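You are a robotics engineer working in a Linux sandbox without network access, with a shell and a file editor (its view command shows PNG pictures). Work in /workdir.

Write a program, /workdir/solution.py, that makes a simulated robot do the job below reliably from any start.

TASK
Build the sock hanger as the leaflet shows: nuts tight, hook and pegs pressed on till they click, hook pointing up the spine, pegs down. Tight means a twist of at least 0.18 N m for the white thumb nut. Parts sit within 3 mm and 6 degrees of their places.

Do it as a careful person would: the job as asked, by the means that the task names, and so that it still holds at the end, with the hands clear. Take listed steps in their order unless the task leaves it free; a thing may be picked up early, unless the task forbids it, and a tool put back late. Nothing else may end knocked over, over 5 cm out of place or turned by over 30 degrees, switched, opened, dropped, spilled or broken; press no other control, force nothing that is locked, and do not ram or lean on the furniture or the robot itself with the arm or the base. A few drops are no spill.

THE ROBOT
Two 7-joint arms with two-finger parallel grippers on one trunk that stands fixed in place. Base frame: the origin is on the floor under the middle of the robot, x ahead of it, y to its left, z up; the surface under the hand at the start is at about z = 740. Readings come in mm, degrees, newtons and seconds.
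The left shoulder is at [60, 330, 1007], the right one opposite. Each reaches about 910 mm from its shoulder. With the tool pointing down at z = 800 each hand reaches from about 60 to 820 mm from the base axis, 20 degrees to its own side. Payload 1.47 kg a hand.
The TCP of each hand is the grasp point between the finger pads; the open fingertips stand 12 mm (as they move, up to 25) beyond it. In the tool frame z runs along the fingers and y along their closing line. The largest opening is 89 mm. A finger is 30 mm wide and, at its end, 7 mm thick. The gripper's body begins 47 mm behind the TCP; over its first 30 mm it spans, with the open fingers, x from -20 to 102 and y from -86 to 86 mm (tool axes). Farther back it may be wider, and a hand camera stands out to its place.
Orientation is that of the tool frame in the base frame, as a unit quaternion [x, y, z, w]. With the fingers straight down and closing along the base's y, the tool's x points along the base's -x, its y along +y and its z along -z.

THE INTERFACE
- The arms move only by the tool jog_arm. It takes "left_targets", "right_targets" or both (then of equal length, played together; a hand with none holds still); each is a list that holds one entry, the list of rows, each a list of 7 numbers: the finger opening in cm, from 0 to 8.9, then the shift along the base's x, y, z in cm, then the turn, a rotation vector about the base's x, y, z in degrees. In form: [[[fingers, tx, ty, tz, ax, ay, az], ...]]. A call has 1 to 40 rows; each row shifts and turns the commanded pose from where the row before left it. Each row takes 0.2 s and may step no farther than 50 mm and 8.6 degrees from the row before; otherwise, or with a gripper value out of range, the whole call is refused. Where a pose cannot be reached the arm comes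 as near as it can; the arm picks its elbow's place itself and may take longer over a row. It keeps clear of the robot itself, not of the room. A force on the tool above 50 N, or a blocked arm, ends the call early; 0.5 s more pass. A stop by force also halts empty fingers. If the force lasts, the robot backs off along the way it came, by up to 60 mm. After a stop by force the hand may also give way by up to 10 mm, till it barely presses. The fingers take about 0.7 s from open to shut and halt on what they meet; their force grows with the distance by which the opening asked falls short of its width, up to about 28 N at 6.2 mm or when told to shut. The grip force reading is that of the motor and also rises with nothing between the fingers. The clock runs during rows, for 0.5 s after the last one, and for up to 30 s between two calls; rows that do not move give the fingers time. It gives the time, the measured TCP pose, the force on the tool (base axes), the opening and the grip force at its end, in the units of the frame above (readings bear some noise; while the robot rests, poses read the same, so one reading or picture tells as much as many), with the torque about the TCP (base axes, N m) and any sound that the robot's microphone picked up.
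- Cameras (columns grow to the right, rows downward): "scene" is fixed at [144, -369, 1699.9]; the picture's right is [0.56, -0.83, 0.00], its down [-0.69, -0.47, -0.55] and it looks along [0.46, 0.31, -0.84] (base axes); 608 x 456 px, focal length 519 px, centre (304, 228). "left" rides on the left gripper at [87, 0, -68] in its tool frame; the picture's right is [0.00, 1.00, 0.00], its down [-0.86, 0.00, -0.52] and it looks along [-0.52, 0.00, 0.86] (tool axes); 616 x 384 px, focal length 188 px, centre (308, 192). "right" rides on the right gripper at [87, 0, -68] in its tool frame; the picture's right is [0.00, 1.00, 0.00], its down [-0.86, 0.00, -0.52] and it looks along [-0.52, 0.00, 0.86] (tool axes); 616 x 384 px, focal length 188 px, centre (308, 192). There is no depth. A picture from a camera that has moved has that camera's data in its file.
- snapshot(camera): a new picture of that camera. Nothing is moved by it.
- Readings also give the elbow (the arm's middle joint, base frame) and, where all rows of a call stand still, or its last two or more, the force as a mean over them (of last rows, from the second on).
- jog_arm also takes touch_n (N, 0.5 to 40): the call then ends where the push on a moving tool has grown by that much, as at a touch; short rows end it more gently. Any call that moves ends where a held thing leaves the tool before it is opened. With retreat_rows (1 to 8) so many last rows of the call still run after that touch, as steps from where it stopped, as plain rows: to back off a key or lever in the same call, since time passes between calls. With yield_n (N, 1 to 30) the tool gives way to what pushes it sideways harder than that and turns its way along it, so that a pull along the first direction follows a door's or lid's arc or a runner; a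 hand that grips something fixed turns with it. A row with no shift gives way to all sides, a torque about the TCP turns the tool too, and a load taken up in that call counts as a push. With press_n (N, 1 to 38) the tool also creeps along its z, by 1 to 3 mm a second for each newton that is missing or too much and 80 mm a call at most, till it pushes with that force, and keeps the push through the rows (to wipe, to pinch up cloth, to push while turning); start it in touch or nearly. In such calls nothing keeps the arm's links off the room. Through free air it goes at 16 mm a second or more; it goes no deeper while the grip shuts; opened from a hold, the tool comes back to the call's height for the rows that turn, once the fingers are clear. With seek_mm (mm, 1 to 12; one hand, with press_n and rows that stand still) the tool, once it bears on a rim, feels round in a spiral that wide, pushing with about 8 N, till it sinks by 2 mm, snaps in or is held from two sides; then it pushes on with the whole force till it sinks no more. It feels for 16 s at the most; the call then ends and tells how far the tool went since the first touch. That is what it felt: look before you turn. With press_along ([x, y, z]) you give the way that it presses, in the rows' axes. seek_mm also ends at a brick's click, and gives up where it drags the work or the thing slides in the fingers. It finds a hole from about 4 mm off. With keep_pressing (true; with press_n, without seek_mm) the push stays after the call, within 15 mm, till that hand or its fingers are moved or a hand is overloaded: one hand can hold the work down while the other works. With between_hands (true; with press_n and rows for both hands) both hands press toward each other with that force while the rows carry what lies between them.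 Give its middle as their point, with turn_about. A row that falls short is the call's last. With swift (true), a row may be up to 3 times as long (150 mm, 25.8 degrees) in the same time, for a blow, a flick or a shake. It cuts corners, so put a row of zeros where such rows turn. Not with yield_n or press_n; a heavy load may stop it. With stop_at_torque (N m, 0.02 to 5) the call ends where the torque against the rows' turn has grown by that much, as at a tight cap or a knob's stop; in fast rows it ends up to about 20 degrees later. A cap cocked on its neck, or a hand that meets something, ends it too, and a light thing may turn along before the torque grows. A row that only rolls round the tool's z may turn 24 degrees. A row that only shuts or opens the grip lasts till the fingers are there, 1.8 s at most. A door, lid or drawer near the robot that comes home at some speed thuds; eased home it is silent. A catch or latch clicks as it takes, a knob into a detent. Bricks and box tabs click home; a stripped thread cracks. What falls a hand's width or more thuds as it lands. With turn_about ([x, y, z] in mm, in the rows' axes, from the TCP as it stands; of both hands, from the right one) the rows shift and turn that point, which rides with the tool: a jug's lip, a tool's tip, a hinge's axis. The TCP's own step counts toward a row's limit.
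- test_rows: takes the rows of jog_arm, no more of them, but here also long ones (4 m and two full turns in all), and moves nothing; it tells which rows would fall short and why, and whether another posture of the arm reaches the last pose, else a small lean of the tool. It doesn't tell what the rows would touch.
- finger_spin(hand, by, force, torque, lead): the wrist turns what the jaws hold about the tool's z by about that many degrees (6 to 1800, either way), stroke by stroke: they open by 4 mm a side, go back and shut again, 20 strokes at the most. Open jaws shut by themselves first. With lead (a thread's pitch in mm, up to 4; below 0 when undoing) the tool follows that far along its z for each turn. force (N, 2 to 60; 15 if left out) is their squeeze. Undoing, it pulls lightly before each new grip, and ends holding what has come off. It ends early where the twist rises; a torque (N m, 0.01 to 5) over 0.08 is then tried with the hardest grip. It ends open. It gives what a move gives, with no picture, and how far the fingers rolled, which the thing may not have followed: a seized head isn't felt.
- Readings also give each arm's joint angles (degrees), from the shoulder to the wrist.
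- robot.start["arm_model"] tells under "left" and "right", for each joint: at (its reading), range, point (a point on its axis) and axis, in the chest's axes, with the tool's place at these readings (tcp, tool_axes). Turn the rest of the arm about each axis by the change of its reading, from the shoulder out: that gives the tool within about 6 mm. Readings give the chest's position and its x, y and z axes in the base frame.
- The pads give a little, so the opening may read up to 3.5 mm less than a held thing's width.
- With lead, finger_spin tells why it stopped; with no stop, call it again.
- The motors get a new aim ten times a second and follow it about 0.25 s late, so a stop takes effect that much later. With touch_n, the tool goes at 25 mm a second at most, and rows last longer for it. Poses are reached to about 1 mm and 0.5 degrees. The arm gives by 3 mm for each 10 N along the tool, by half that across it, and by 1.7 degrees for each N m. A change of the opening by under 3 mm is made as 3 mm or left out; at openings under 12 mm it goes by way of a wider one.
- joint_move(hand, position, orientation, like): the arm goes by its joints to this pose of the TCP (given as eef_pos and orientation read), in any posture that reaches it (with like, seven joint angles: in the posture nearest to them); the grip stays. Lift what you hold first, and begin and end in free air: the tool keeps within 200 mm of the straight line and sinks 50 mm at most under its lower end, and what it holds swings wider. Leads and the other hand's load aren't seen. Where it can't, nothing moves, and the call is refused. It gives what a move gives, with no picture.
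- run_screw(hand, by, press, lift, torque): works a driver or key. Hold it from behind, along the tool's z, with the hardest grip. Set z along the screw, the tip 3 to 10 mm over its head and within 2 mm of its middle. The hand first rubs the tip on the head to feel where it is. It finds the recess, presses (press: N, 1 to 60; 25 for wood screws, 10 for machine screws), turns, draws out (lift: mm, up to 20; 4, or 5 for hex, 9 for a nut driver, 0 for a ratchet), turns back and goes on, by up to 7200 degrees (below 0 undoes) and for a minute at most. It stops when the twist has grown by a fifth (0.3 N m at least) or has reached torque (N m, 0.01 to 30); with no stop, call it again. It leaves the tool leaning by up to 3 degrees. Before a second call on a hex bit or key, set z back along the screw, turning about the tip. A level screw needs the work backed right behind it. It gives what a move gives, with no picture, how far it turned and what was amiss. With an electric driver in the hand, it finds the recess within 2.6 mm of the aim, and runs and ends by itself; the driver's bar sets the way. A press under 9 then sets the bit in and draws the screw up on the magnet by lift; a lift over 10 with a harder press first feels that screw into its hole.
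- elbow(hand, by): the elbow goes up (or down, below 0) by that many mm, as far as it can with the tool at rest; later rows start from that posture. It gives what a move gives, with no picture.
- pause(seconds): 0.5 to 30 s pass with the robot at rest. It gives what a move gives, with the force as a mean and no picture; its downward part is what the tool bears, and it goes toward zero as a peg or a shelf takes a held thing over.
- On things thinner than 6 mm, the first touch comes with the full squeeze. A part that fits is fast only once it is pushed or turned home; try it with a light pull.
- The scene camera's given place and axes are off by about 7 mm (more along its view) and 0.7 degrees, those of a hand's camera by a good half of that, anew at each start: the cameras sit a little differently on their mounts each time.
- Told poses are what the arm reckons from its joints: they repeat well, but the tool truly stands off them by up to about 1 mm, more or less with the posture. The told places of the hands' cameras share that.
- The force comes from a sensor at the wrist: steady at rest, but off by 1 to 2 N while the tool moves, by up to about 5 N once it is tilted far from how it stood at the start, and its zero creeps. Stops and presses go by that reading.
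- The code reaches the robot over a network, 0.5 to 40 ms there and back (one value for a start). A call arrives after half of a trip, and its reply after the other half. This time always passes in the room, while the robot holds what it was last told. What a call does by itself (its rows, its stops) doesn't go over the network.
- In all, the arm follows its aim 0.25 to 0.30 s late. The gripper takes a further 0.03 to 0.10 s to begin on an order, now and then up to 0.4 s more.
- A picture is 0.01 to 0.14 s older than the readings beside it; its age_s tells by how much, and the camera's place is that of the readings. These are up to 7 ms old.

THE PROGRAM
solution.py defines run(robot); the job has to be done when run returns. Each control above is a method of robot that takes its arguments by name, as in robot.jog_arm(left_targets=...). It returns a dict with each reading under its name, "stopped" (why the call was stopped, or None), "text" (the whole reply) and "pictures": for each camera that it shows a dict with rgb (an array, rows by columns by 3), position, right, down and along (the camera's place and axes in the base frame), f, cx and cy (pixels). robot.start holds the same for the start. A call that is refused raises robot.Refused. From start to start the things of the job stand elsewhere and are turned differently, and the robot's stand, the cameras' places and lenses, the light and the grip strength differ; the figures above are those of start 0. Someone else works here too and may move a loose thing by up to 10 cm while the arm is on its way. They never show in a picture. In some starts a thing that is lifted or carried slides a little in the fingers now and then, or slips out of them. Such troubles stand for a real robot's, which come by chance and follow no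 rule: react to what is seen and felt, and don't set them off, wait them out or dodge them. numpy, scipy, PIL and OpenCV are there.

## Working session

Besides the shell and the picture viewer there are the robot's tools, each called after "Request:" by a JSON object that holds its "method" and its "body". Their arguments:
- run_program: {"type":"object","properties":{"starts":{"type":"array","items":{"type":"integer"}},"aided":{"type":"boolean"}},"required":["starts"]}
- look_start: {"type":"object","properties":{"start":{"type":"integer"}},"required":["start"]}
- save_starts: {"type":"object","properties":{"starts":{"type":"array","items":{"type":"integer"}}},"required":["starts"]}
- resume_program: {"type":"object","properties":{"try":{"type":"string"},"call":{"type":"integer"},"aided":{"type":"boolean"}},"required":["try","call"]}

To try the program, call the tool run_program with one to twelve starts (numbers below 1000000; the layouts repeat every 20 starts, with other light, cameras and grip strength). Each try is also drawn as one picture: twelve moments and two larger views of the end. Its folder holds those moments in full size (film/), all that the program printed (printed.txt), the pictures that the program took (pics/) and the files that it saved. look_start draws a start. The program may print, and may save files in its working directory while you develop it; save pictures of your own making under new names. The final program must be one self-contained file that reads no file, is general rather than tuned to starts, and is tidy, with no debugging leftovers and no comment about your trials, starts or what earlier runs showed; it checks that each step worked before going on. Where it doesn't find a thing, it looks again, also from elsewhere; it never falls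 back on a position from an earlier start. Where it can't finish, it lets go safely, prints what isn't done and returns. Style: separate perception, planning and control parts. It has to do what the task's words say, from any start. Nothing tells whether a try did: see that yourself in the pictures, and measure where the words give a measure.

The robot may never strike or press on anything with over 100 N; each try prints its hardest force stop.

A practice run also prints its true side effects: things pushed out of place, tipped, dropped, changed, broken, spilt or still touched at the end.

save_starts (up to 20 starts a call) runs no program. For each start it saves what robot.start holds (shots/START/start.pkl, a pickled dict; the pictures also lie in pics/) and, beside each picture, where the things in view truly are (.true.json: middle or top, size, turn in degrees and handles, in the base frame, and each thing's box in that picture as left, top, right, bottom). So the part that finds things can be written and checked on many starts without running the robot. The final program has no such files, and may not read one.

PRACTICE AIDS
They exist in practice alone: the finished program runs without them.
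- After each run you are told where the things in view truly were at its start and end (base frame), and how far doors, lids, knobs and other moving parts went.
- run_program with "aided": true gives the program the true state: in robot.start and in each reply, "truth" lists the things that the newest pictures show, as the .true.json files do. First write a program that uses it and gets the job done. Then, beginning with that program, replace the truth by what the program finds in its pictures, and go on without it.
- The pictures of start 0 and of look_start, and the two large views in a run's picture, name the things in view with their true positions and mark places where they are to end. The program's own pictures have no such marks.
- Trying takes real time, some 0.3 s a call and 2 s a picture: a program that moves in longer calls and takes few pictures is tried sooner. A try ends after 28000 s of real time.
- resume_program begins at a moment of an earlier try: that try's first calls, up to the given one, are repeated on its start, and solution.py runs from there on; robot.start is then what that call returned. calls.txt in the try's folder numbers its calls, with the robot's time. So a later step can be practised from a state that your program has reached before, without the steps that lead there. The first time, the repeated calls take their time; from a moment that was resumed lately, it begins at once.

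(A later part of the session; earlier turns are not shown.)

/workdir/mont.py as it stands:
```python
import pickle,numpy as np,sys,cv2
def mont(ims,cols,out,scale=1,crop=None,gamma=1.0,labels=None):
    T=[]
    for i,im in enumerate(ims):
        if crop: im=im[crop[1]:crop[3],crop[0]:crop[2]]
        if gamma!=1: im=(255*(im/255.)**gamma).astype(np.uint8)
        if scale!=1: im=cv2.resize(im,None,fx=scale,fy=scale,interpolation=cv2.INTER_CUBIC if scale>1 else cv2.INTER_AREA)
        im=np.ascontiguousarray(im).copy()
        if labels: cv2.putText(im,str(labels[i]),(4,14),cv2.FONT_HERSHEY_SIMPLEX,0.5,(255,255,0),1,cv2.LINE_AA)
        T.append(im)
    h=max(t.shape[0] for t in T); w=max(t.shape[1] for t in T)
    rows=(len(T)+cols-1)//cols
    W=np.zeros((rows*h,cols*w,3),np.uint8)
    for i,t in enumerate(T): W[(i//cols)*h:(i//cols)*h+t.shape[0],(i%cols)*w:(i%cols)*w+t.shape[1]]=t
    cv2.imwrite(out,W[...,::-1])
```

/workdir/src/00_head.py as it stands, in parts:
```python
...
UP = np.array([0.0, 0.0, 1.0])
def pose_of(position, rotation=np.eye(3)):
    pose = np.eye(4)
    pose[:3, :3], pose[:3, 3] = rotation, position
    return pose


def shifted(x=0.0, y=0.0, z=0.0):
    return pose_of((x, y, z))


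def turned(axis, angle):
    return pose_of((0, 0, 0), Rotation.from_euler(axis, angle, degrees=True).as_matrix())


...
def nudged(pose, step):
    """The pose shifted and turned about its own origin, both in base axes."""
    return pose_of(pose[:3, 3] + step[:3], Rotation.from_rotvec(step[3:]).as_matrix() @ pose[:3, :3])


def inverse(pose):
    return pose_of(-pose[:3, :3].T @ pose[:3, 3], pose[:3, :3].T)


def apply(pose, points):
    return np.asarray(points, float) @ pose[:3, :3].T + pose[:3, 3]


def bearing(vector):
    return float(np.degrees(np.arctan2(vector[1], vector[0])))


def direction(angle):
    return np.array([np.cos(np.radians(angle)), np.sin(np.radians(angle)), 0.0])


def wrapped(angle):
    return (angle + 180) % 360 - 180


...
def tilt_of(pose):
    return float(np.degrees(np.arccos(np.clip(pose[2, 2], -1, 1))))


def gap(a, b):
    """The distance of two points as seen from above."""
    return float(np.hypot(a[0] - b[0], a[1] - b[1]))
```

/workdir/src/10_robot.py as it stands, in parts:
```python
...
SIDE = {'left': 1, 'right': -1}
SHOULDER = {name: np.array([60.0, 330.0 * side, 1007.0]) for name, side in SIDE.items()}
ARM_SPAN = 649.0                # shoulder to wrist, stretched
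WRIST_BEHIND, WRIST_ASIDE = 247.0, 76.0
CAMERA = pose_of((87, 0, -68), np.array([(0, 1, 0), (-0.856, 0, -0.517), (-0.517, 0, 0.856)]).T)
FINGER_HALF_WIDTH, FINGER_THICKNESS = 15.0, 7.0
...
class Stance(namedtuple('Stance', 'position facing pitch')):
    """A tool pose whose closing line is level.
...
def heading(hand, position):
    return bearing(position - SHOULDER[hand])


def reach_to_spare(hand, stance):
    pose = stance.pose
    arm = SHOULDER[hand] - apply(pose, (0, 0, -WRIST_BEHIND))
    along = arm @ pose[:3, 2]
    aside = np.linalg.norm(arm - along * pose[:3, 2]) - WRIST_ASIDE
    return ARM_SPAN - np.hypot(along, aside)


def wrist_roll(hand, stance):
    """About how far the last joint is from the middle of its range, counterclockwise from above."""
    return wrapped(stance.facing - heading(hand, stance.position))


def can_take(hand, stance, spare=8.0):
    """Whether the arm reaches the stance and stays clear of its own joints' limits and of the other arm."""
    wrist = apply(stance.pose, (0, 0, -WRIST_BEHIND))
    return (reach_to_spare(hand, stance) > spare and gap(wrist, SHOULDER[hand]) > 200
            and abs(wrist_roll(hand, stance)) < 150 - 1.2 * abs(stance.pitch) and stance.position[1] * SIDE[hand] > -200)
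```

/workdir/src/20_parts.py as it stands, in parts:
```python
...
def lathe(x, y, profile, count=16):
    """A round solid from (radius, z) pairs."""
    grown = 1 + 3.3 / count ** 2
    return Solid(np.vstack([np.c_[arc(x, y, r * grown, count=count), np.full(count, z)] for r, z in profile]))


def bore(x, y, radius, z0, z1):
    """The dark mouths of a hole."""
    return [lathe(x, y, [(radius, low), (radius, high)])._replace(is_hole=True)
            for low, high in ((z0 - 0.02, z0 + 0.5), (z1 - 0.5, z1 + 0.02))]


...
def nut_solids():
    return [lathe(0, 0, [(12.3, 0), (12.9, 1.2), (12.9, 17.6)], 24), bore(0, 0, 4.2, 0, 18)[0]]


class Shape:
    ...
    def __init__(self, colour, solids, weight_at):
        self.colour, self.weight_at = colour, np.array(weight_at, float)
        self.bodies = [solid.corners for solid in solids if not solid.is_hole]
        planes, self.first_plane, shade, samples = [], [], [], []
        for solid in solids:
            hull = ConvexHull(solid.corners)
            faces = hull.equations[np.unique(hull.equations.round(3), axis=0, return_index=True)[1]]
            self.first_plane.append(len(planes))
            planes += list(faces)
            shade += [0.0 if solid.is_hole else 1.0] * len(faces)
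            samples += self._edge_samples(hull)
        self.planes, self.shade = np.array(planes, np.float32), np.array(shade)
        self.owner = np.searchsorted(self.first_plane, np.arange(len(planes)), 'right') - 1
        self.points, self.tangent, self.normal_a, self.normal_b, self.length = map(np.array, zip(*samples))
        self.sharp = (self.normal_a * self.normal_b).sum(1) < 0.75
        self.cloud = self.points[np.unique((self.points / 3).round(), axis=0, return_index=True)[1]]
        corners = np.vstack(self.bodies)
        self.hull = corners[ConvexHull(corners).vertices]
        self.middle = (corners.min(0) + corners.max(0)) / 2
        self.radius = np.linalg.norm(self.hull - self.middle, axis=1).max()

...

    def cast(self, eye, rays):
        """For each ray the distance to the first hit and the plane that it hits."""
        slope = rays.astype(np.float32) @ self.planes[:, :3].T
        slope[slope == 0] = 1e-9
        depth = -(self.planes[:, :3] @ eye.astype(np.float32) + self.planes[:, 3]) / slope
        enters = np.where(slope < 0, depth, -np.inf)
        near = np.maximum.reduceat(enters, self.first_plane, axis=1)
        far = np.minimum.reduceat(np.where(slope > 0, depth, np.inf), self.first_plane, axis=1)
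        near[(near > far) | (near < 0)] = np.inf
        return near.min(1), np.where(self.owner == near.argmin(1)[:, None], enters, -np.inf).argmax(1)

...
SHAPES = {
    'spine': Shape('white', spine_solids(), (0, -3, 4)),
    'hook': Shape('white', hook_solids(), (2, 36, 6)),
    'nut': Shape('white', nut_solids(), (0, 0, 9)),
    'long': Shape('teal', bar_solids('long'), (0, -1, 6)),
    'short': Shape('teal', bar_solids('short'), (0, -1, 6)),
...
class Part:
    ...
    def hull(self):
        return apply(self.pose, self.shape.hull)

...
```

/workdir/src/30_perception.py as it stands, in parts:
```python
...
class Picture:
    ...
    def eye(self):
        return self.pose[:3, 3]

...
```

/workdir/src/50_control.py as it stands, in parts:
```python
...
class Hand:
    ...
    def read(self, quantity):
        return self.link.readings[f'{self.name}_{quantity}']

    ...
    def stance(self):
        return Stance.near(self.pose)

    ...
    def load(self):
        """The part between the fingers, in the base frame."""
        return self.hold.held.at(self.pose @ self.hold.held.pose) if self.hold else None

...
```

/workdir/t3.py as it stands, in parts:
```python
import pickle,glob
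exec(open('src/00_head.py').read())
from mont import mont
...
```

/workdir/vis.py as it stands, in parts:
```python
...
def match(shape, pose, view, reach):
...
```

```bash
cd /workdir && python3 - <<'EOF'
import re
p='src/10_robot.py'; s=open(p).read()
s=s.replace("""ARM_SPAN = 649.0                # shoulder to wrist, stretched
WRIST_BEHIND, WRIST_ASIDE = 247.0, 76.0
""","""UPPER_ARM, FOREARM, FOREARM_KINK, FOREARM_BULGE = 297.6, 351.2, 12.7, 112.0
WRIST_BEHIND, WRIST_ASIDE = 247.0, 76.0
""")
i=s.index("def reach_to_spare")
s=s[:i]+'''def wrist_roll(hand, stance):
    """About how far the last joint is from the middle of its range, counterclockwise from above."""
    return wrapped(stance.facing - heading(hand, stance.position))


Posture = namedtuple('Posture', 'wrist spare twist bend roll')


def posture(hand, stance):
    """The arm with its elbow up: where the wrist is, the reach to spare, and the wrist's three angles."""
    pose = stance.pose
    back, root = -pose[:3, 2], apply(pose, (0, 0, -WRIST_BEHIND))
    forearm = SHOULDER[hand] - root
    for _ in range(3):
        aside = unit(forearm - (forearm @ back) * back)
        wrist = root + WRIST_ASIDE * aside
        line = SHOULDER[hand] - wrist
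        span = np.linalg.norm(line)
        cosine = (FOREARM ** 2 + span ** 2 - UPPER_ARM ** 2) / (2 * FOREARM * span)
        slope = np.arcsin(line[2] / span) + np.arccos(np.clip(cosine, -1, 1)) + np.radians(FOREARM_KINK)
        forearm = direction(bearing(line)) * np.cos(slope) + UP * np.sin(slope)
    twist = angle_between(np.cross(forearm, back), direction(bearing(line) - 90))
    return Posture(wrist, UPPER_ARM + FOREARM - span, twist, angle_between(forearm, back),
                   -bearing(-aside @ pose[:3, :2] * (1, -1)))


def strain(hand, stance):
    """Zero where the arm takes the stance with ease, one at the limit of its joints or near the other arm."""
    arm = posture(hand, stance)
    return max(0, (30 - arm.spare) / 22, (arm.twist - 60) / 25, (35 - arm.bend) / 23, (abs(arm.roll) - 110) / 40,
               (240 - gap(arm.wrist, SHOULDER[hand])) / 80, (-150 - stance.position[1] * SIDE[hand]) / 50)


def tool_pose(model, angles):
    """Where the robot's own model of an arm has the tool at these joint angles, from the chest."""
    pose = np.eye(4)
    for point, axis, change in zip(np.array(model['point']), np.array(model['axis']), np.subtract(angles, model['at'])):
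        pose = pose @ nudged(shifted(*point), np.r_[0, 0, 0, axis * np.radians(change)]) @ shifted(*-point)
    return pose @ pose_of(model['tcp'], np.transpose(model['tool_axes']))


def easy_joints(hand, model, stance):
    """The joint angles for the stance with the elbow up and a little inward, away from the walls."""
    roll = SIDE[hand] * posture(hand, stance).roll
    swivel, goal = -25 - 0.17 * roll, shifted(z=-SHOULDER[hand][2]) @ stance.pose

    def miss(others):
        error = inverse(goal) @ tool_pose(model, np.insert(others, 2, swivel))
        return np.r_[error[:3, 3], 200 * Rotation.from_matrix(error[:3, :3]).as_rotvec()]

    guess = (-SIDE[hand] * heading(hand, stance.position), 25, 105, 0, 50, roll)
    return np.insert(least_squares(miss, guess).x, 2, swivel)
'''
open(p,'w').write(s)
p='src/00_head.py'; s=open(p).read()
s=s.replace('''def bearing(vector):''','''def unit(vector):
    return vector / max(np.linalg.norm(vector), 1e-9)


def angle_between(a, b):
    return float(np.degrees(np.arccos(np.clip(unit(a) @ unit(b), -1, 1))))


def bearing(vector):''').replace('''    return float(np.degrees(np.arccos(np.clip(pose[2, 2], -1, 1))))''','''    return angle_between(pose[:3, 2], UP)''')
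open(p,'w').write(s)
EOF
cat > t10.py <<'EOF'
from dev import *
import re
S=pickle.load(open('shots/4/start.pkl','rb')); M=S['arm_model']
for l in open('runs/019_start4/printed.txt'):
    m=re.match(r'r +(.*?) (\[.*?\]) (-?\d+) (-?\d+) q (\[.*?\])',l)
    if not m: continue
    st=Stance(np.array(eval(m[2]),float),float(m[3]),float(m[4])); q=eval(m[5]); P=posture('right',st)
    t=time.time(); e=easy_joints('right',M['right'],st); dt=time.time()-t
    dev_=max(np.linalg.norm((tool_pose(M['right'],q+s*(e-q))-tool_pose(M['right'],q))[:3,3]) for s in np.linspace(0,1,11))
    low=min((tool_pose(M['right'],q+s*(e-q))-tool_pose(M['right'],q))[2,3] for s in np.linspace(0,1,11))
    print(f'{m[1][:10]:10s}',m[2],m[3],m[4],q,'| sp%.0f tw%.0f bend%.0f roll%.0f'%P[1:],'str%.2f'%strain('right',st),e.round().astype(int).tolist(),'dev %.0f low %.0f'%(dev_,low),'%.2fs'%dt)
t=time.time()
for i in range(1000): strain('right',st)
print(time.time()-t)
EOF
python3 t10.py
```

```text
start      [745, -263, 832] 107 0 [-13, 59, 37, 58, -33, 72, -88] | sp32 tw0 bend67 roll101 str0.00 [10, 54, -8, 59, 7, 67, -104] dev 26 low -23 0.02s
settle -10 [745, -262, 832] 107 0 [4, 54, 3, 59, -3, 68, -100] | sp32 tw0 bend67 roll101 str0.00 [10, 54, -8, 59, 7, 67, -104] dev 6 low 0 0.01s
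park       [329, -330, 999] 0 0 [0, -42, 0, 147, 0, 75, 0] | sp342 tw0 bend75 roll-0 str0.59 [33, -47, -25, 146, -18, 79, 20] dev 7 low -0 0.02s
settle -25 [329, -330, 999] 0 0 [13, -43, -10, 147, -7, 76, 7] | sp342 tw0 bend75 roll-0 str0.59 [33, -47, -25, 146, -18, 79, 20] dev 3 low -0 0.02s
mid        [560, -150, 830] 20 0 [23, 22, -3, 113, 2, 46, -1] | sp188 tw0 bend46 roll0 str0.00 [43, 24, -25, 113, 13, 47, -9] dev 9 low -1 0.02s
settle -25 [560, -150, 830] 20 0 [37, 23, -19, 113, 10, 46, -7] | sp188 tw0 bend46 roll0 str0.00 [43, 24, -25, 113, 13, 47, -9] dev 8 low 0 0.01s
far+120    [700, -280, 830] 125 0 [6, 42, -2, 80, 1, 58, -121] | sp79 tw0 bend58 roll121 str0.26 [8, 42, -5, 80, 4, 58, -123] dev 3 low 0 0.01s
near-130   [480, -100, 830] -100 0 [68, 17, -40, 125, 16, 44, 117] | sp240 tw0 bend42 roll-129 str0.47 [74, 19, -47, 125, 20, 44, 114] dev 6 low 0 0.02s
near-100   [479, -100, 860] -70 0 [65, 12, -37, 124, 10, 46, 92] | sp235 tw0 bend46 roll-99 str0.00 [69, 13, -42, 124, 12, 47, 90] dev 4 low -0 0.02s
p60        [481, -100, 860] -70 60 [87, 41, -43, 105, -26, 74, 128] | sp150 tw48 bend88 roll-142 str0.80 [91, 44, -49, 105, -22, 73, 125] dev 9 low 0 0.02s
p0         [480, -100, 860] -70 0 [64, 12, -36, 124, 9, 47, 92] | sp234 tw0 bend46 roll-99 str0.00 [69, 13, -42, 124, 12, 47, 90] dev 3 low 0 0.02s
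settle -41 [480, -100, 859] -70 0 [64, 12, -36, 124, 9, 47, 92] | sp234 tw0 bend46 roll-99 str0.00 [69, 13, -42, 124, 12, 47, 90] dev 3 low 0 0.02s
-63        [620, -200, 860] -50 0 [42, 31, -34, 99, 20, 56, 50] | sp140 tw0 bend54 roll-63 str0.00 [43, 31, -36, 99, 21, 56, 49] dev 3 low 0 0.02s
p60        [620, -200, 860] -50 60 [88, 56, -68, 117, -20, 30, 103] | sp187 tw76 bend62 roll-132 str0.63 [71, 38, -47, 114, -53, 42, 125] dev 23 low -20 0.02s
p0         [620, -200, 860] -50 0 [40, 30, -32, 99, 19, 56, 51] | sp140 tw0 bend54 roll-63 str0.00 [43, 31, -36, 99, 21, 56, 49] dev 4 low -4 0.02s
far p20    [799, -200, 829] 10 20 [18, 52, -13, 70, 15, 39, -8] | sp54 tw0 bend39 roll0 str0.00 [26, 55, -25, 69, 29, 42, -14] dev 8 low -4 0.02s
left       [560, 60, 830] 0 0 [50, 41, -16, 82, 12, 58, 31] | sp86 tw0 bend57 roll-38 str0.00 [61, 44, -31, 82, 25, 60, 24] dev 9 low -7 0.02s
park       [330, -330, 999] 0 0 [36, -48, -27, 146, -20, 79, 21] | sp341 tw0 bend75 roll-0 str0.57 [33, -47, -25, 146, -18, 79, 19] dev 2 low -1 0.02s
flip0      [560, -100, 870] -10 0 [47, 23, -25, 106, 12, 54, 26] | sp162 tw0 bend53 roll-35 str0.00 [52, 24, -31, 106, 15, 54, 25] dev 3 low 0 0.02s
flip1      [560, -100, 871] -10 60 [108, 62, -83, 140, -35, -15, 103] | sp275 tw111 bend40 roll-136 str2.03 [80, 19, -48, 131, -106, 28, 146] dev 100 low -85 0.02s
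flip2      [560, -100, 869] 24 60 [88, 77, -84, 140, -31, -70, 85] | sp271 tw178 bend23 roll-178 str4.74 [72, 38, -55, 145, -18, -55, 398] dev 26 low -18 0.04s
flip3      [560, -99, 871] 60 30 [60, 61, -77, 100, -86, -78, 79] | sp250 tw49 bend24 roll74 str0.47 [34, 12, -12, 126, 52, 26, -81] dev 233 low -5 0.02s
flip4      [560, -101, 870] 60 0 [46, 73, -77, 51, -112, -91, 118] | sp162 tw0 bend53 roll35 str0.00 [42, 22, -19, 106, 9, 53, -41] dev 320 low 0 0.02s
settle -45 [560, -100, 870] 60 0 [-34, 53, 77, 102, -54, 73, -2] | sp162 tw0 bend53 roll35 str0.00 [42, 22, -19, 106, 9, 53, -41] dev 126 low -106 0.02s
0.19754338264465332
```

```bash
cd /workdir && python3 summ.py runs/016_start6 runs/016_start13 runs/016_start15 runs/016_start10 | cut -c1-330; cat t9.py
```

```text
runs/016_start6
80 spine: Lg0~ Lg0
132 short: Lg0 d[-0.1,-0.3,1.1]t0.5a.73 mf(0.57 0.16)
153 long: Lg9~ Rg0~ att91/1.29 Lg4p30~ Lg0 d[0.3,-0.6,-0.1]t0.3a.74 SEEK fr[2.3,1.8,-0.2] mf(1.18 0.39)
272 nut long: Lg11 SEEK spin1080.0 spin1036.0 fr[5.8,-1.5,-1.7]
471 nut short: Lg0 spin1070.0 spin900.0 spin207.0
664 hook: Lg0 d[0.5,0.0,0.6]t1.4a.59 mf(inf inf) !!the part does not lie right in its seat
684 hook: SEARCH Lg1p15~ Lg0 d[0.5,0.4,0.8]t0.9a.58 SEEK fr[1.3,3.6,-2.3] mf(inf inf) !!the part does not lie right in its seat
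745 hook: Lg1p15~ Lg0 d[0.0,0.2,0.8]t0.9a.55 SEEK mf(inf inf) !!the part does not lie right in its seat
782 hook: Lg1p15~ Lg0 d[0.2,0.4,0.8]t1.0a.58 mf(inf inf) !!the part does not lie right in its seat
runs/016_start13
82 spine: Lg0 !!the left hand was stopped in row 22 (left hand): the held thin
110 spine: SEARCH Lg0
133 short: Lg0 d[-1.3,-0.5,-0.2]t0.4a.57 SEEK mf(0.26 0.73)
170 long: Lg2~ Lg1~ Lg0 d[-1.1,-0.6,-0.1]t0.3a.68 SEEK mf(0.29 0.20)
229 nut long: Lg2 SEEK spin1080.0 spin900.0 spin134.0
436 nut short: Lg1 fr[-0.4,-2.4,-0.3] SEEK spin1080.0 spin890.0 spin183.0 fr[2.3,3.9,-0.7]
648 hook: Lg0 d[1.0,-0.5,0.5]t1.0a.57 mf(0.18 0.10) click@19.6
676 peg 1 short: Rg0 d[1.0,-0.5,-0.2]t0.7a.60 SEEK fr[-6.3,-1.6,-3.0] mf(0.98 2.60) click@21.1
726 peg 2 short: Rg0 d[1.7,-0.2,-0.2]t0.6a.56 SEEK mf(1.16 1.78) click@37.0
774 peg 3 short: Rg0 d[1.6,-0.7,-0.2]t0.9a.61 mf(0.91 0.93) click@33.6
803 peg 4 short: Rg0 d[1.3,-0.3,-0.3]t1.0a.54 mf(1.19 0.43) click@35.9
832 peg 1 long: att1/1.71 Rg0 d[2.9,-0.0,-0.8]t1.9a.59 SEEK mf(1.12 2.03) click@22.3
898 peg 2 long: Rg0 !!the right hand was stopped in row 19 (right hand): the held th
914 peg 2 long: att10/1.71 Lg0~ Lg0 d[1.3,-0.8,-0.7]t1.7a.42 SEEK mf(0.82 0.29) click@30.7
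986 peg 3 long: Rg0 d[0.9,0.1,-0.7]t1.7a.50 mf(1.03 1.19) click@26.7
1019 peg 4 long: Rg0~ Rg0 !!the right hand was stopped in row 5 (right hand): the held thi
1050 peg 4 long: att180/1.51 Rg0p-15~ Rg0~ Rg1p15~ Rg0 d[0.6,-0.1,-0.6]t1.1a.50 mf(1.13 0.14) click@30.4
1146 peg 5 long: att179/1.50 Rg0p-15~ att180/1.54 Rg0p-15~ att179/1.48 Rg0p-15~ att180/1.50 Rg0p-15~ att0/0.89 Rg0p42~ Rg0 d[1.0,-0.3,-0.0]t0.3a.52 mf(1.12 0.85) click@21.9
1330 peg 6 long: att179/1.50 Rg0p-15~ att180/1.54 Rg0p-15~ att179/1.48 Rg0p-15~ att179/1.51 Rg0p-15~ att5/0.94 att32/0.90 SEARCH att179/1.48 Rg0p-15~ att178/1.37 Rg0p-15~ att179/1.52 Rg0p-15~ att179/1.53 Rg0p-15~ !!no part gets to the seat
1579 peg 6 long: att179/1.55 Rg0p-15~ att180/1.52 Rg0p-15~ att178/1.54 Rg0p-15~ att179/1.52 Rg0p-15~ att180/1.55 Rg0p-15~ att26/1.02 Rg0~ !!the fingers did not close on the part
1744 peg 6 long: att180/1.58 Rg0p-15~ att0/1.24 Rg0 d[1.8,-0.3,0.7]t1.7a.39 mf(0.81 2.03) !!the part does not click
1809 peg 6 long: mf(0.42 1.80) !!the part does not click
runs/016_start15
79 spine: Lg0~ Lg0
124 short: Lg2~ att1/1.56 Lg0 d[0.8,0.3,1.0]t1.6a.67 mf(0.28 0.25)
172 long: Lg0 d[1.2,-0.1,-0.0]t0.3a.75 mf(0.57 0.30)
194 nut long: att6/1.20 Lg5~ Lg5 !!the left hand was stopped in row 5 (left hand): the held thing
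238 nut long: Lg1 SEEK spin1080.0 spin910.0 spin132.0 fr[2.4,0.0,-0.5]
443 nut short: SEARCH fr[-0.3,-3.3,-0.1] att43/0.98 Lg6p15~ !!the fingers did not close on the part
478 nut short: att48/1.08 Lg5p30~ att43/1.03 Lg6~ att46/1.01 att39/1.04 Lg6~ att51/0.93 Lg6~ !!the left hand falls short
615 nut short: !!the left hand falls short
641 nut short: SEARCH !!the left hand falls short
runs/016_start10
79 spine: Rg0
115 short: att14/1.49 Lg0~ Rg0 d[0.4,0.0,1.0]t0.1a.80 mf(0.22 0.02)
172 long: Lg0 !!the left hand was stopped in row 4 (left hand): the held thing
186 long: SEARCH Lg0 d[0.0,0.6,-0.3]t0.6a.80 mf(0.30 0.14)
207 nut long: att3/1.24 Lg2 !!the left hand was stopped in row 3 (left hand): the held thing
229 nut long: att0/1.13 att49/1.11 Lg6~ Lg6 SEEK spin1080.0 spin910.0 spin140.0 fr[3.0,-0.1,-0.6]
470 nut short: att41/0.90 SEARCH att42/0.71 SEARCH att37/0.85 SEARCH att45/0.89 SEARCH att0/0.79 SEARCH att59/0.76 SEARCH att46/0.82 SEARCH att44/0.77 SEARCH att38/0.78 SEARCH att83/0.90 Lg6~ SEARCH SEARCH SEARCH !!no part gets to the seat
749 nut short: SEARCH SEARCH SEARCH SEARCH att87/1.05 Lg6~ att46/0.52 SEARCH Lg2 SEEK fr[2.8,0.5,0.7] spin1080.0 spin910.0 spin182.0
1089 hook: Lg1p30~ Lg0 d[-0.1,-0.6,-0.1]t0.1a.59 mf(0.17 0.23) click@30.8
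1141 peg 1 short: Rg0 d[-0.2,-0.8,0.2]t0.6a.54 SEEK mf(1.63 1.02) click@25.1
1177 peg 2 short: Rg0 d[-0.3,-0.6,0.3]t1.1a.60 mf(1.68 0.25) click@27.2
1204 peg 3 short: Rg0 d[0.3,0.6,-0.0]t0.4a.49 SEEK mf(1.58 2.47) click@20.5
1246 peg 4 short: Rg0 d[0.1,-0.3,0.2]t0.7a.57 SEEK mf(1.52 0.40) click@22.8
1274 peg 1 long: Rg0 d[0.5,-1.6,0.2]t0.7a.49 SEEK mf(1.78 1.52) click@36.6
1308 peg 2 long: Rg0 d[0.8,0.9,-0.5]t1.2a.30 mf(1.64 3.94) click@20.0
1338 peg 3 long: Rg0 d[-0.6,-0.5,0.3]t1.2a.57 SEEK mf(1.77 0.05) click@33.1
1385 peg 4 long: Rg0 d[0.4,-0.1,0.1]t0.6a.55 SEEK mf(1.65 1.00) click@36.6
1417 peg 5 long: att87/1.58 Rg1~ !!the right hand was stopped in row 18 (right hand): the held th
1452 peg 5 long: !!no hand can get hold of the part
1457 peg 5 long: !!no hand can get hold of the part
1457 peg 5 long: !!no hand can get hold of the part
1457 peg 6 long: !!no hand can get hold of the part
1457 peg 6 long: !!no hand can get hold of the part
1457 peg 6 long: !!no hand can get hold of the part
1457 peg 6 long: !!no hand can get hold of the part
from dev import *
R=Replay('016_start10'); Q=Replay('016_start15')
def mk(d):
    rb,hb,z1,r1,z2,r2,rt,rh=d
    return Shape('white',[lathe(0,0,[(rb,0),(rb,hb+.3)],20),lathe(0,0,[(rb,hb),(r1,z1),(r2,z2),(rt,18)],24),bore(0,0,rh,0,18)[0]],(0,0,10))
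d=np.array([8.3,3,5.2,13,16,13.6,12.3,4.2]); SHAPES['nut']=mk(d)
G=[]
for Rr,ids in ((R,(37,38)),(R,(40,41)),(R,(49,50)),(R,(69,70)),(R,(101,102)),(R,(106,107)),(R,(136,137)),(Q,(43,44)),(Q,(52,53))):
    P=[Rr.pic(i) for i in ids]
    t=min((t for t in Rr.truth(ids[0]) if 'nut' in t['name'] and t['centre'][2]<768),key=lambda t:gap(t['centre'],P[0].eye))
    gs=[Part('nut',shifted(*t['centre'])@turned('z',y)@turned('y',t['tilt'])@shifted(z=-9)) for y in (range(0,360,15) if t['tilt']==90 else [0])]
    for g in gs: fit([g],P,(3,3,.5,.02,.02,.3))
    g=max(gs,key=lambda g:agreement([g],P)); G.append((g,P,Rr,ids,t))
def score(d):
    SHAPES['nut']=mk(d); s=0
    for g,P,*_ in G:
        g=copy(g); fit([g],P,(1,1,.4,.01,.01,.1),(2,1.5))
        s+=agreement([g],P)
    return s/len(G)
best=score(d); print(best)
for step in (.6,.6,.3,.3,.15):
    for k in range(8):
        for sg in (1,-1):
            e=d.copy(); e[k]+=sg*step
            if (v:=score(e))>best: best,d=v,e; break
    print(best,d)
SHAPES['nut']=mk(d); ims=[]
for g,P,Rr,ids,t in G:
    fit([g],P,(1,1,.4,.01,.01,.1),(2,1.5)); print(ids,err(g,[t]),agreement([g],P))
    ims+=[overlay([g],p,Rr.rgb(i),size=200) for p,i in zip(P,ids)]
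mont(ims,6,'v/a.png')
```

```bash
cd /workdir && awk '$1>1755' runs/016_start13/trace.txt | cut -c1-200 | grep -v "jog_arm.*  *$^" | head -120
```

```text
 1756.7         #883 jog_arm right 11  [491.1,-172.6,823.3] F [-0.1,-0.3,-0.1] w 0.0    
 1756.7         #884 picture 190 right
 1756.7       < look_at  ->  
 1756.7       = find_attitude ( <peg [560,-218,755] y-147 t180> (  )) -> True merit1.58
 1756.7     < examine  -> None <peg [560,-218,755] y-147 t180> err[-0.3,-0.5,-1.6,-179.7]tt180 agr0.69
 1759.3     #885 jog_arm right 6  [566.1,-227.1,825.3] F [-0.2,-0.3,-0.4] w 32.1    
 1759.3     #886 picture 191 right
 1759.3     > examine ( <peg [560,-218,755] y-147 t180> )
 1759.3     < examine  -> None <peg [560,-219,755] y-147 t180> err[0.0,-0.8,-1.6,-179.6]tt180 agr0.68
 1759.3     > grasp (right <hold right g0 [566.0,-227.9,779.2]f-57p-15 c18.0 relay>)
 1760.5       #887 jog_arm right 2  [566.1,-228.6,801.0] F [0.1,-0.5,0.1] w 32.1    
 1762.2         #888 jog_arm right 6 {'touch_n': 4} [565.8,-227.5,779.5] F [-0.1,-0.6,0.1] w 32.1    
 1762.2       = feel_toward (right [566.0,-227.9,779.2]f-57p-15) -> 0.34 
 1763.2       #889 jog_arm right 1  [565.8,-227.5,779.4] F [0.0,-0.6,0.0] w 18.9    
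 1764.3       #890 jog_arm right 3  [565.9,-228.1,825.7] F [-0.2,-0.4,0.1] w 18.9    
 1764.3     < grasp  -> None 
 1764.3   < take  -> right 
 1764.3   > lay_down ( right [518.85,-131.44,749.25])
 1764.3     = resting_place ( <peg [560,-219,801] y-147 t180> <hold right g0 [566.0,-227.9,779.2]f-57p-15 c18.0 relay> [604.0,-12.0,749.2,-90.6] [518.85,-131.44,749.25]) -> [525.0,-180.0,798.3]f-45p60
 1767.6     #891 jog_arm right 13  [525.6,-179.5,844.6] F [0.1,-0.5,0.1] w 18.9    
 1769.0     #892 elbow right 0 {'by': 100} [525.4,-179.1,844.8] F [-0.3,-0.3,0.0] w 18.9    
 1769.0     > set_down (right [525.0,-180.0,798.3]f-45p60)
 1770.0       #893 jog_arm right 2  [524.3,-181.1,804.7] F [-0.3,-0.4,-0.2] w 18.9    
 1771.8         #894 jog_arm right 7 {'touch_n': 2.5} [525.1,-179.3,798.7] F [0.2,-0.5,0.5] w 18.9  stopped in row 7 (right hand): the force on the tool changed by as much as was asked; the commanded 
 1771.8       = feel_toward (right [525.0,-180.0,795.3]f-45p60) -> 3.36 
 1771.8     < set_down  -> 0.36 
 1772.8     #895 jog_arm right 1  [525.1,-179.4,798.6] F [0.2,-0.4,0.4] w 31.6    
 1774.0     #896 jog_arm right 3  [524.8,-179.1,844.8] F [-0.2,-0.6,0.1] w 31.6    
 1774.0   < lay_down  -> None 
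 1774.0   = next_part ( peg 6 of the long bar [604.0,-12.0,749.2,-90.6] ) -> (<peg [540,-194,781] y-140 t90> [518.9,-131.4,749.2,-93.4]) 
 1774.0   > take ( <peg [540,-194,781] y-140 t90> [518.9,-131.4,749.2,-93.4])
 1777.0     #897 jog_arm right 11  [540.7,-195.1,862.1] F [0.1,-0.5,0.1] w 31.6    
 1777.0     #898 picture 192 right
 1777.0     > examine ( <peg [540,-198,755] y-137 t0> )
 1777.0       > look_at ( [539.77,-197.88,754.85] )
 1779.9         #899 jog_arm right 8  [470.6,-155.0,823.4] F [-0.6,-0.2,-0.1] w 0.0    
 1779.9         #900 picture 193 right
 1779.9       < look_at  ->  
 1779.9       > look_at ( [543.58,-196.21,754.85] )
 1781.0         #901 jog_arm right 2  [474.8,-154.4,823.5] F [-0.4,0.0,-0.1] w 0.0    
 1781.0         #902 picture 194 right
 1781.0       < look_at  ->  
 1781.0       = find_attitude ( <peg [560,-215,755] y-136 t0> (  )) -> True merit1.24
 1781.0     < examine  -> None <peg [560,-215,755] y-136 t0> err[-0.8,1.0,-0.8,178.9]tt180 agr0.51
 1783.9     #903 jog_arm right 8  [568.1,-224.0,822.1] F [-0.1,-0.2,0.3] w 32.1    
 1783.9     #904 picture 195 right
 1783.9     > examine ( <peg [560,-215,755] y-136 t0> )
 1783.9     < examine  -> None <peg [561,-216,755] y-135 t0> err[0.2,-0.2,-0.8,179.6]tt180 agr0.60
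 1783.9     > grasp (right <hold right g0 [570.1,-225.2,776.0]f-45p0 c-0.2 fits>)
 1785.0       #905 jog_arm right 2  [569.8,-225.7,797.5] F [-0.1,-0.2,0.0] w 32.1    
 1786.7         #906 jog_arm right 6 {'touch_n': 4} [570.8,-224.6,776.1] F [-0.1,-0.4,0.0] w 32.1    
 1786.7       = feel_toward (right [570.1,-225.2,776.0]f-45p0) -> 0.06 
 1787.7       #907 jog_arm right 1  [570.8,-224.5,776.3] F [-0.3,-0.5,0.2] w 18.9    
 1788.8       #908 jog_arm right 3  [570.6,-224.9,822.3] F [-0.1,-0.4,-0.1] w 18.9    
 1788.8     < grasp  -> None 
 1788.8   < take  -> right 
 1788.8   > put_in ( right peg 6 of the long bar)
 1788.8     > line_up ( right peg 6 of the long bar)
 1791.2       #909 jog_arm right 9  [505.5,-130.2,799.7] F [-0.2,-0.2,0.1] w 18.9    
 1791.2       #910 picture 196 right
 1791.2       = refit_held (<peg [-13,-0,21] y-90 t180> [505.5,-130.2,799.7,176.4] ) -> <peg [-11,-0,21] y-91 t178> d[1.8,-0.3,0.7] tilt1.7 agr0.39 err[2.8,-0.4,-0.1,179.1]tt179
 1791.2       scene  frame[0.1,-0.3,-0.0] err[0.8,0.5,-1.3,-0.5]tt0 play[-0.4,-1.9]
 1791.2       = locate_seat ( peg 6 of the long bar ) -> [518.8,-132.1,749.2,-93.4] 
 1791.2     < line_up  -> [504.1,-131.3,776.8]f-4p0 
 1791.2     > slip_on (right [504.1,-131.3,776.8]f-4p0 (9.50 1.50))
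 1792.9       #911 jog_arm right 2  [504.7,-132.1,789.7] F [0.0,-0.1,0.4] w 18.9    
 1795.3         #912 jog_arm right 10 {'touch_n': 2.5} [503.6,-131.2,779.4] F [-0.3,-0.7,0.2] w 18.9  stopped in row 9 (right hand): the force on the tool changed by as much as was asked; the commande
 1795.3       = feel_toward (right [504.1,-131.3,775.3]f-4p0) -> 4.10 
 1795.3     < slip_on  -> True 
 1796.3     #913 jog_arm right 1  [503.7,-131.2,779.4] F [-0.3,-0.2,-0.3] w 31.6    
 1797.2     #914 jog_arm right 2  [503.8,-132.0,803.7] F [-0.4,-0.5,-0.2] w 31.6    
 1797.2   < put_in  -> None 
 1797.2   #915 picture 197 right
 1797.2   scene  frame[-0.8,-0.0,-0.5] err[0.0,0.5,-1.3,-0.0]tt0 play[-0.4,-1.9]
 1797.2     = locate_seat ( peg 6 of the long bar ) -> [516.9,-131.6,749.2,-94.0] 
 1797.2   = misfit ( peg 6 of the long bar ) -> (0.81 2.03) 
 1797.2   > press_on ( peg 6 of the long bar )
 1797.2     = locate_seat ( peg 6 of the long bar ) -> [516.9,-131.6,749.2,-94.0] 
 1799.0     #916 jog_arm right 2  [508.0,-130.1,799.9] F [-0.2,-0.5,0.0] w 0.0    
 1799.0     > click_home (right [507.9,-130.9,786.3]f-4p0)
 1800.0       #917 jog_arm right 2  [508.2,-130.7,790.4] F [-0.3,-0.5,-0.2] w 0.0    
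 1801.1       #918 jog_arm right 3  [507.3,-131.2,788.0] F [-0.9,-1.6,7.1] w 0.0    
 1802.3       #919 jog_arm right 3  [507.2,-131.3,787.9] F [-2.9,-2.4,16.9] w 0.0    
 1803.4       #920 jog_arm right 3  [507.2,-131.3,787.7] F [-4.7,-3.4,27.1] w 0.0    
 1804.6       #921 jog_arm right 3  [507.2,-131.3,787.6] F [-5.0,-3.5,34.8] w 0.0    
 1805.7       #922 jog_arm right 3  [507.2,-131.5,787.5] F [-6.2,-5.9,44.7] w 0.0    
 1806.9       #923 jog_arm right 3  [506.6,-130.8,789.9] F [-0.3,-0.7,0.3] w 0.0    
 1807.8       #924 jog_arm right 2  [508.6,-131.0,807.1] F [-0.3,-0.1,0.0] w 0.0    
 1807.8     < click_home  -> False 
 1807.8   ! press_on the part does not click
 1807.8 ! build the part does not click
 1807.8 > recover ()
 1809.0   #925 jog_arm right 3  [508.5,-130.8,853.0] F [-0.1,-0.1,0.0] w 0.0    
 1809.0   #926 picture 198 right
 1809.0   scene  frame[0.1,0.0,-0.1] err[0.1,-0.5,-1.3,-0.1]tt0 play[-0.4,-1.9]
 1809.0 < recover  -> None 
 1809.0 > build ( peg 6 of the long bar)
 1809.0   > look_at ( [490.97,-128.92,754.85])
 1811.7     #927 jog_arm right 7  [417.0,-163.4,819.2] F [0.1,-0.6,0.1] w 0.0    
 1811.7     #928 picture 199 right
 1811.7   < look_at  ->  
 1811.7     = locate_seat ( peg 6 of the long bar ) -> [516.6,-131.4,749.2,-94.4] 
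 1811.7   = misfit ( peg 6 of the long bar ) -> (0.42 1.80) 
 1811.7   > press_on ( peg 6 of the long bar )
 1811.7     = locate_seat ( peg 6 of the long bar ) -> [516.6,-131.4,749.2,-94.4] 
 1813.9     #929 jog_arm right 7  [507.9,-130.4,800.0] F [-0.5,-0.5,0.2] w 0.0    
 1813.9     > click_home (right [507.6,-130.7,786.3]f-4p0)
 1814.8       #930 jog_arm right 2  [507.2,-130.5,790.4] F [0.0,-0.2,0.5] w 0.0    
 1816.0       #931 jog_arm right 3  [506.4,-131.1,788.0] F [-0.5,-0.9,5.0] w 0.0    
 1817.1       #932 jog_arm right 3  [506.3,-131.2,787.9] F [-1.7,-1.6,14.5] w 0.0    
 1818.3       #933 jog_arm right 3  [506.3,-131.2,787.8] F [-3.1,-2.1,24.6] w 0.0    
 1819.4       #934 jog_arm right 3  [506.2,-131.2,787.7] F [-5.0,-3.0,34.4] w 0.0    
 1820.6       #935 jog_arm right 3  [506.5,-131.6,787.5] F [-7.7,-4.8,45.4] w 0.0    
 1821.7       #936 jog_arm right 3  [507.0,-131.2,790.1] F [0.1,-0.2,0.2] w 0.0    
 1822.7       #937 jog_arm right 2  [507.5,-130.1,807.1] F [-0.1,-0.3,0.3] w 0.0    
 1822.7     < click_home  -> False 
 1822.7   ! press_on the part does not click
 1822.7 ! build the part does not click
 1822.7 > recover ()
 1823.8   #938 jog_arm right 3  [507.7,-130.4,853.5] F [-0.1,-0.3,-0.5] w 0.0    
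```

```bash
cd /workdir && python3 - <<'EOF'
p='src/20_parts.py'; s=open(p).read()
s=s.replace("""    return [lathe(0, 0, [(12.3, 0), (12.9, 1.2), (12.9, 17.6)], 24), bore(0, 0, 4.2, 0, 18)[0]]
""","""    return [lathe(0, 0, [(9, 0), (9, 2.3)], 20), lathe(0, 0, [(9, 2), (13.8, 4.9), (13.6, 16.4), (12.3, 18)], 24),
            bore(0, 0, 4.5, 0, 18)[0]]
""").replace("nut_solids(), (0, 0, 9))","nut_solids(), (0, 0, 10))")
s=s.replace("""        self.hull = corners[ConvexHull(corners).vertices]
""","""        hull = ConvexHull(corners - self.weight_at)
        self.hull, self.sides = corners[hull.vertices], hull.equations
""")
s=s.replace('''    def cast(self, eye, rays):''','''    def settled(self, pose):
        """The attitude that the part takes when let go on the ground: it tips onto the side that is under its weight."""
        down = -pose[2, :3]
        for _ in range(12):
            down = self.sides[np.argmin(self.sides[:, :3] @ down / self.sides[:, 3]), :3]
        return pose_of((0, 0, 0), Rotation.align_vectors([-UP], [pose[:3, :3] @ down])[0].as_matrix() @ pose[:3, :3])

    def cast(self, eye, rays):''')
open(p,'w').write(s)
EOF
cat > t11.py <<'EOF'
from dev import *
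for k,sh in SHAPES.items():
    for ax in 'xy':
        print(k,ax,' '.join(f'{a}:{tilt_of(sh.settled(turned(ax,a))):.0f}' for a in range(-180,181,15)))
EOF
python3 t11.py
```

```text
spine x -180:180 -165:180 -150:180 -135:180 -120:180 -105:180 -90:180 -75:0 -60:0 -45:0 -30:0 -15:0 0:0 15:0 30:0 45:0 60:0 75:0 90:90 105:180 120:180 135:180 150:180 165:180 180:180
spine y -180:180 -165:111 -150:111 -135:111 -120:111 -105:90 -90:90 -75:90 -60:0 -45:0 -30:0 -15:0 0:0 15:0 30:0 45:0 60:0 75:90 90:90 105:90 120:111 135:111 150:111 165:111 180:180
hook x -180:174 -165:174 -150:174 -135:174 -120:174 -105:174 -90:174 -75:0 -60:0 -45:0 -30:0 -15:0 0:0 15:0 30:0 45:0 60:0 75:0 90:90 105:174 120:174 135:174 150:174 165:174 180:174
hook y -180:174 -165:174 -150:174 -135:174 -120:174 -105:174 -90:174 -75:0 -60:0 -45:0 -30:0 -15:0 0:0 15:0 30:0 45:0 60:0 75:0 90:174 105:174 120:174 135:174 150:174 165:174 180:174
nut x -180:180 -165:180 -150:180 -135:180 -120:180 -105:91 -90:91 -75:91 -60:45 -45:45 -30:0 -15:0 0:0 15:0 30:0 45:45 60:45 75:91 90:91 105:91 120:180 135:180 150:180 165:180 180:180
nut y -180:180 -165:180 -150:180 -135:180 -120:180 -105:91 -90:91 -75:91 -60:45 -45:45 -30:0 -15:0 0:0 15:0 30:0 45:45 60:45 75:91 90:91 105:91 120:180 135:180 150:180 165:180 180:180
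long x -180:180 -165:180 -150:180 -135:180 -120:90 -105:90 -90:90 -75:90 -60:90 -45:0 -30:0 -15:0 0:0 15:0 30:0 45:0 60:0 75:180 90:180 105:180 120:180 135:180 150:180 165:180 180:180
long y -180:180 -165:180 -150:180 -135:180 -120:180 -105:180 -90:90 -75:0 -60:0 -45:0 -30:0 -15:0 0:0 15:0 30:0 45:0 60:0 75:0 90:90 105:180 120:180 135:180 150:180 165:180 180:180
short x -180:180 -165:180 -150:180 -135:180 -120:90 -105:90 -90:90 -75:90 -60:90 -45:0 -30:0 -15:0 0:0 15:0 30:0 45:0 60:0 75:180 90:180 105:180 120:180 135:180 150:180 165:180 180:180
short y -180:180 -165:180 -150:180 -135:180 -120:180 -105:180 -90:90 -75:0 -60:0 -45:0 -30:0 -15:0 0:0 15:0 30:0 45:0 60:0 75:0 90:90 105:180 120:180 135:180 150:180 165:180 180:180
peg x -180:180 -165:180 -150:180 -135:180 -120:180 -105:180 -90:90 -75:0 -60:0 -45:0 -30:0 -15:0 0:0 15:0 30:0 45:0 60:0 75:0 90:90 105:180 120:180 135:180 150:180 165:180 180:180
peg y -180:180 -165:180 -150:180 -135:180 -120:90 -105:90 -90:90 -75:90 -60:90 -45:0 -30:0 -15:0 0:0 15:0 30:0 45:0 60:90 75:90 90:90 105:90 120:90 135:180 150:180 165:180 180:180
```

```bash
cd /workdir && for d in runs/016_* runs/015_* runs/014_*; do echo $d $(python3 summ.py $d | grep -o 'fr\[[^]]*\]' | awk -F'[][,]' '{if ($2*$2+$3*$3>60 || $4*$4>20) print $0}' | tr '\n' ' '); done; ls runs/016_start13; cat runs/016_start13/printed.txt | tail -5; grep -il "someone\|moved by" runs/016_*/*.txt | head
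```

```text
runs/016_start1
runs/016_start10
runs/016_start11
runs/016_start13
runs/016_start14
runs/016_start15
runs/016_start17
runs/016_start19
runs/016_start2
runs/016_start4
runs/016_start6
runs/016_start9
runs/015_start0
runs/015_start3
runs/014_start1
runs/014_start11
runs/014_start13
runs/014_start6
calls.txt
film
film.png
pics
printed.txt
shots.pkl
solution.py
trace.txt
peg 6 of the long bar: the fingers did not close on the part
peg 6 of the long bar: the part does not click
peg 6 of the long bar: the part does not click
Not done: peg 6 of the long bar
t 1828.2 cpu 135Traceback (most recent call last):
  File "/workdir/summ.py", line 25, in <module>
    for d in sys.argv[1:]: print(d); print('\n'.join(summ(d)))
                                                     ~~~~^^^
  File "/workdir/summ.py", line 3, in summ
    L=open(d+'/trace.txt').read().split('\n'); cur=None; out=[]; inclick=False; lastF=0
      ~~~~^^^^^^^^^^^^^^^^
FileNotFoundError: [Errno 2] No such file or directory: 'runs/014_start1/trace.txt'
Traceback (most recent call last):
  File "/workdir/summ.py", line 25, in <module>
    for d in sys.argv[1:]: print(d); print('\n'.join(summ(d)))
                                                     ~~~~^^^
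  File "/workdir/summ.py", line 3, in summ
    L=open(d+'/trace.txt').read().split('\n'); cur=None; out=[]; inclick=False; lastF=0
      ~~~~^^^^^^^^^^^^^^^^
FileNotFoundError: [Errno 2] No such file or directory: 'runs/014_start11/trace.txt'
Traceback (most recent call last):
  File "/workdir/summ.py", line 25, in <module>
    for d in sys.argv[1:]: print(d); print('\n'.join(summ(d)))
                                                     ~~~~^^^
  File "/workdir/summ.py", line 3, in summ
    L=open(d+'/trace.txt').read().split('\n'); cur=None; out=[]; inclick=False; lastF=0
      ~~~~^^^^^^^^^^^^^^^^
FileNotFoundError: [Errno 2] No such file or directory: 'runs/014_start13/trace.txt'
Traceback (most recent call last):
  File "/workdir/summ.py", line 25, in <module>
    for d in sys.argv[1:]: print(d); print('\n'.join(summ(d)))
                                                     ~~~~^^^
  File "/workdir/summ.py", line 3, in summ
    L=open(d+'/trace.txt').read().split('\n'); cur=None; out=[]; inclick=False; lastF=0
      ~~~~^^^^^^^^^^^^^^^^
FileNotFoundError: [Errno 2] No such file or directory: 'runs/014_start6/trace.txt'
```

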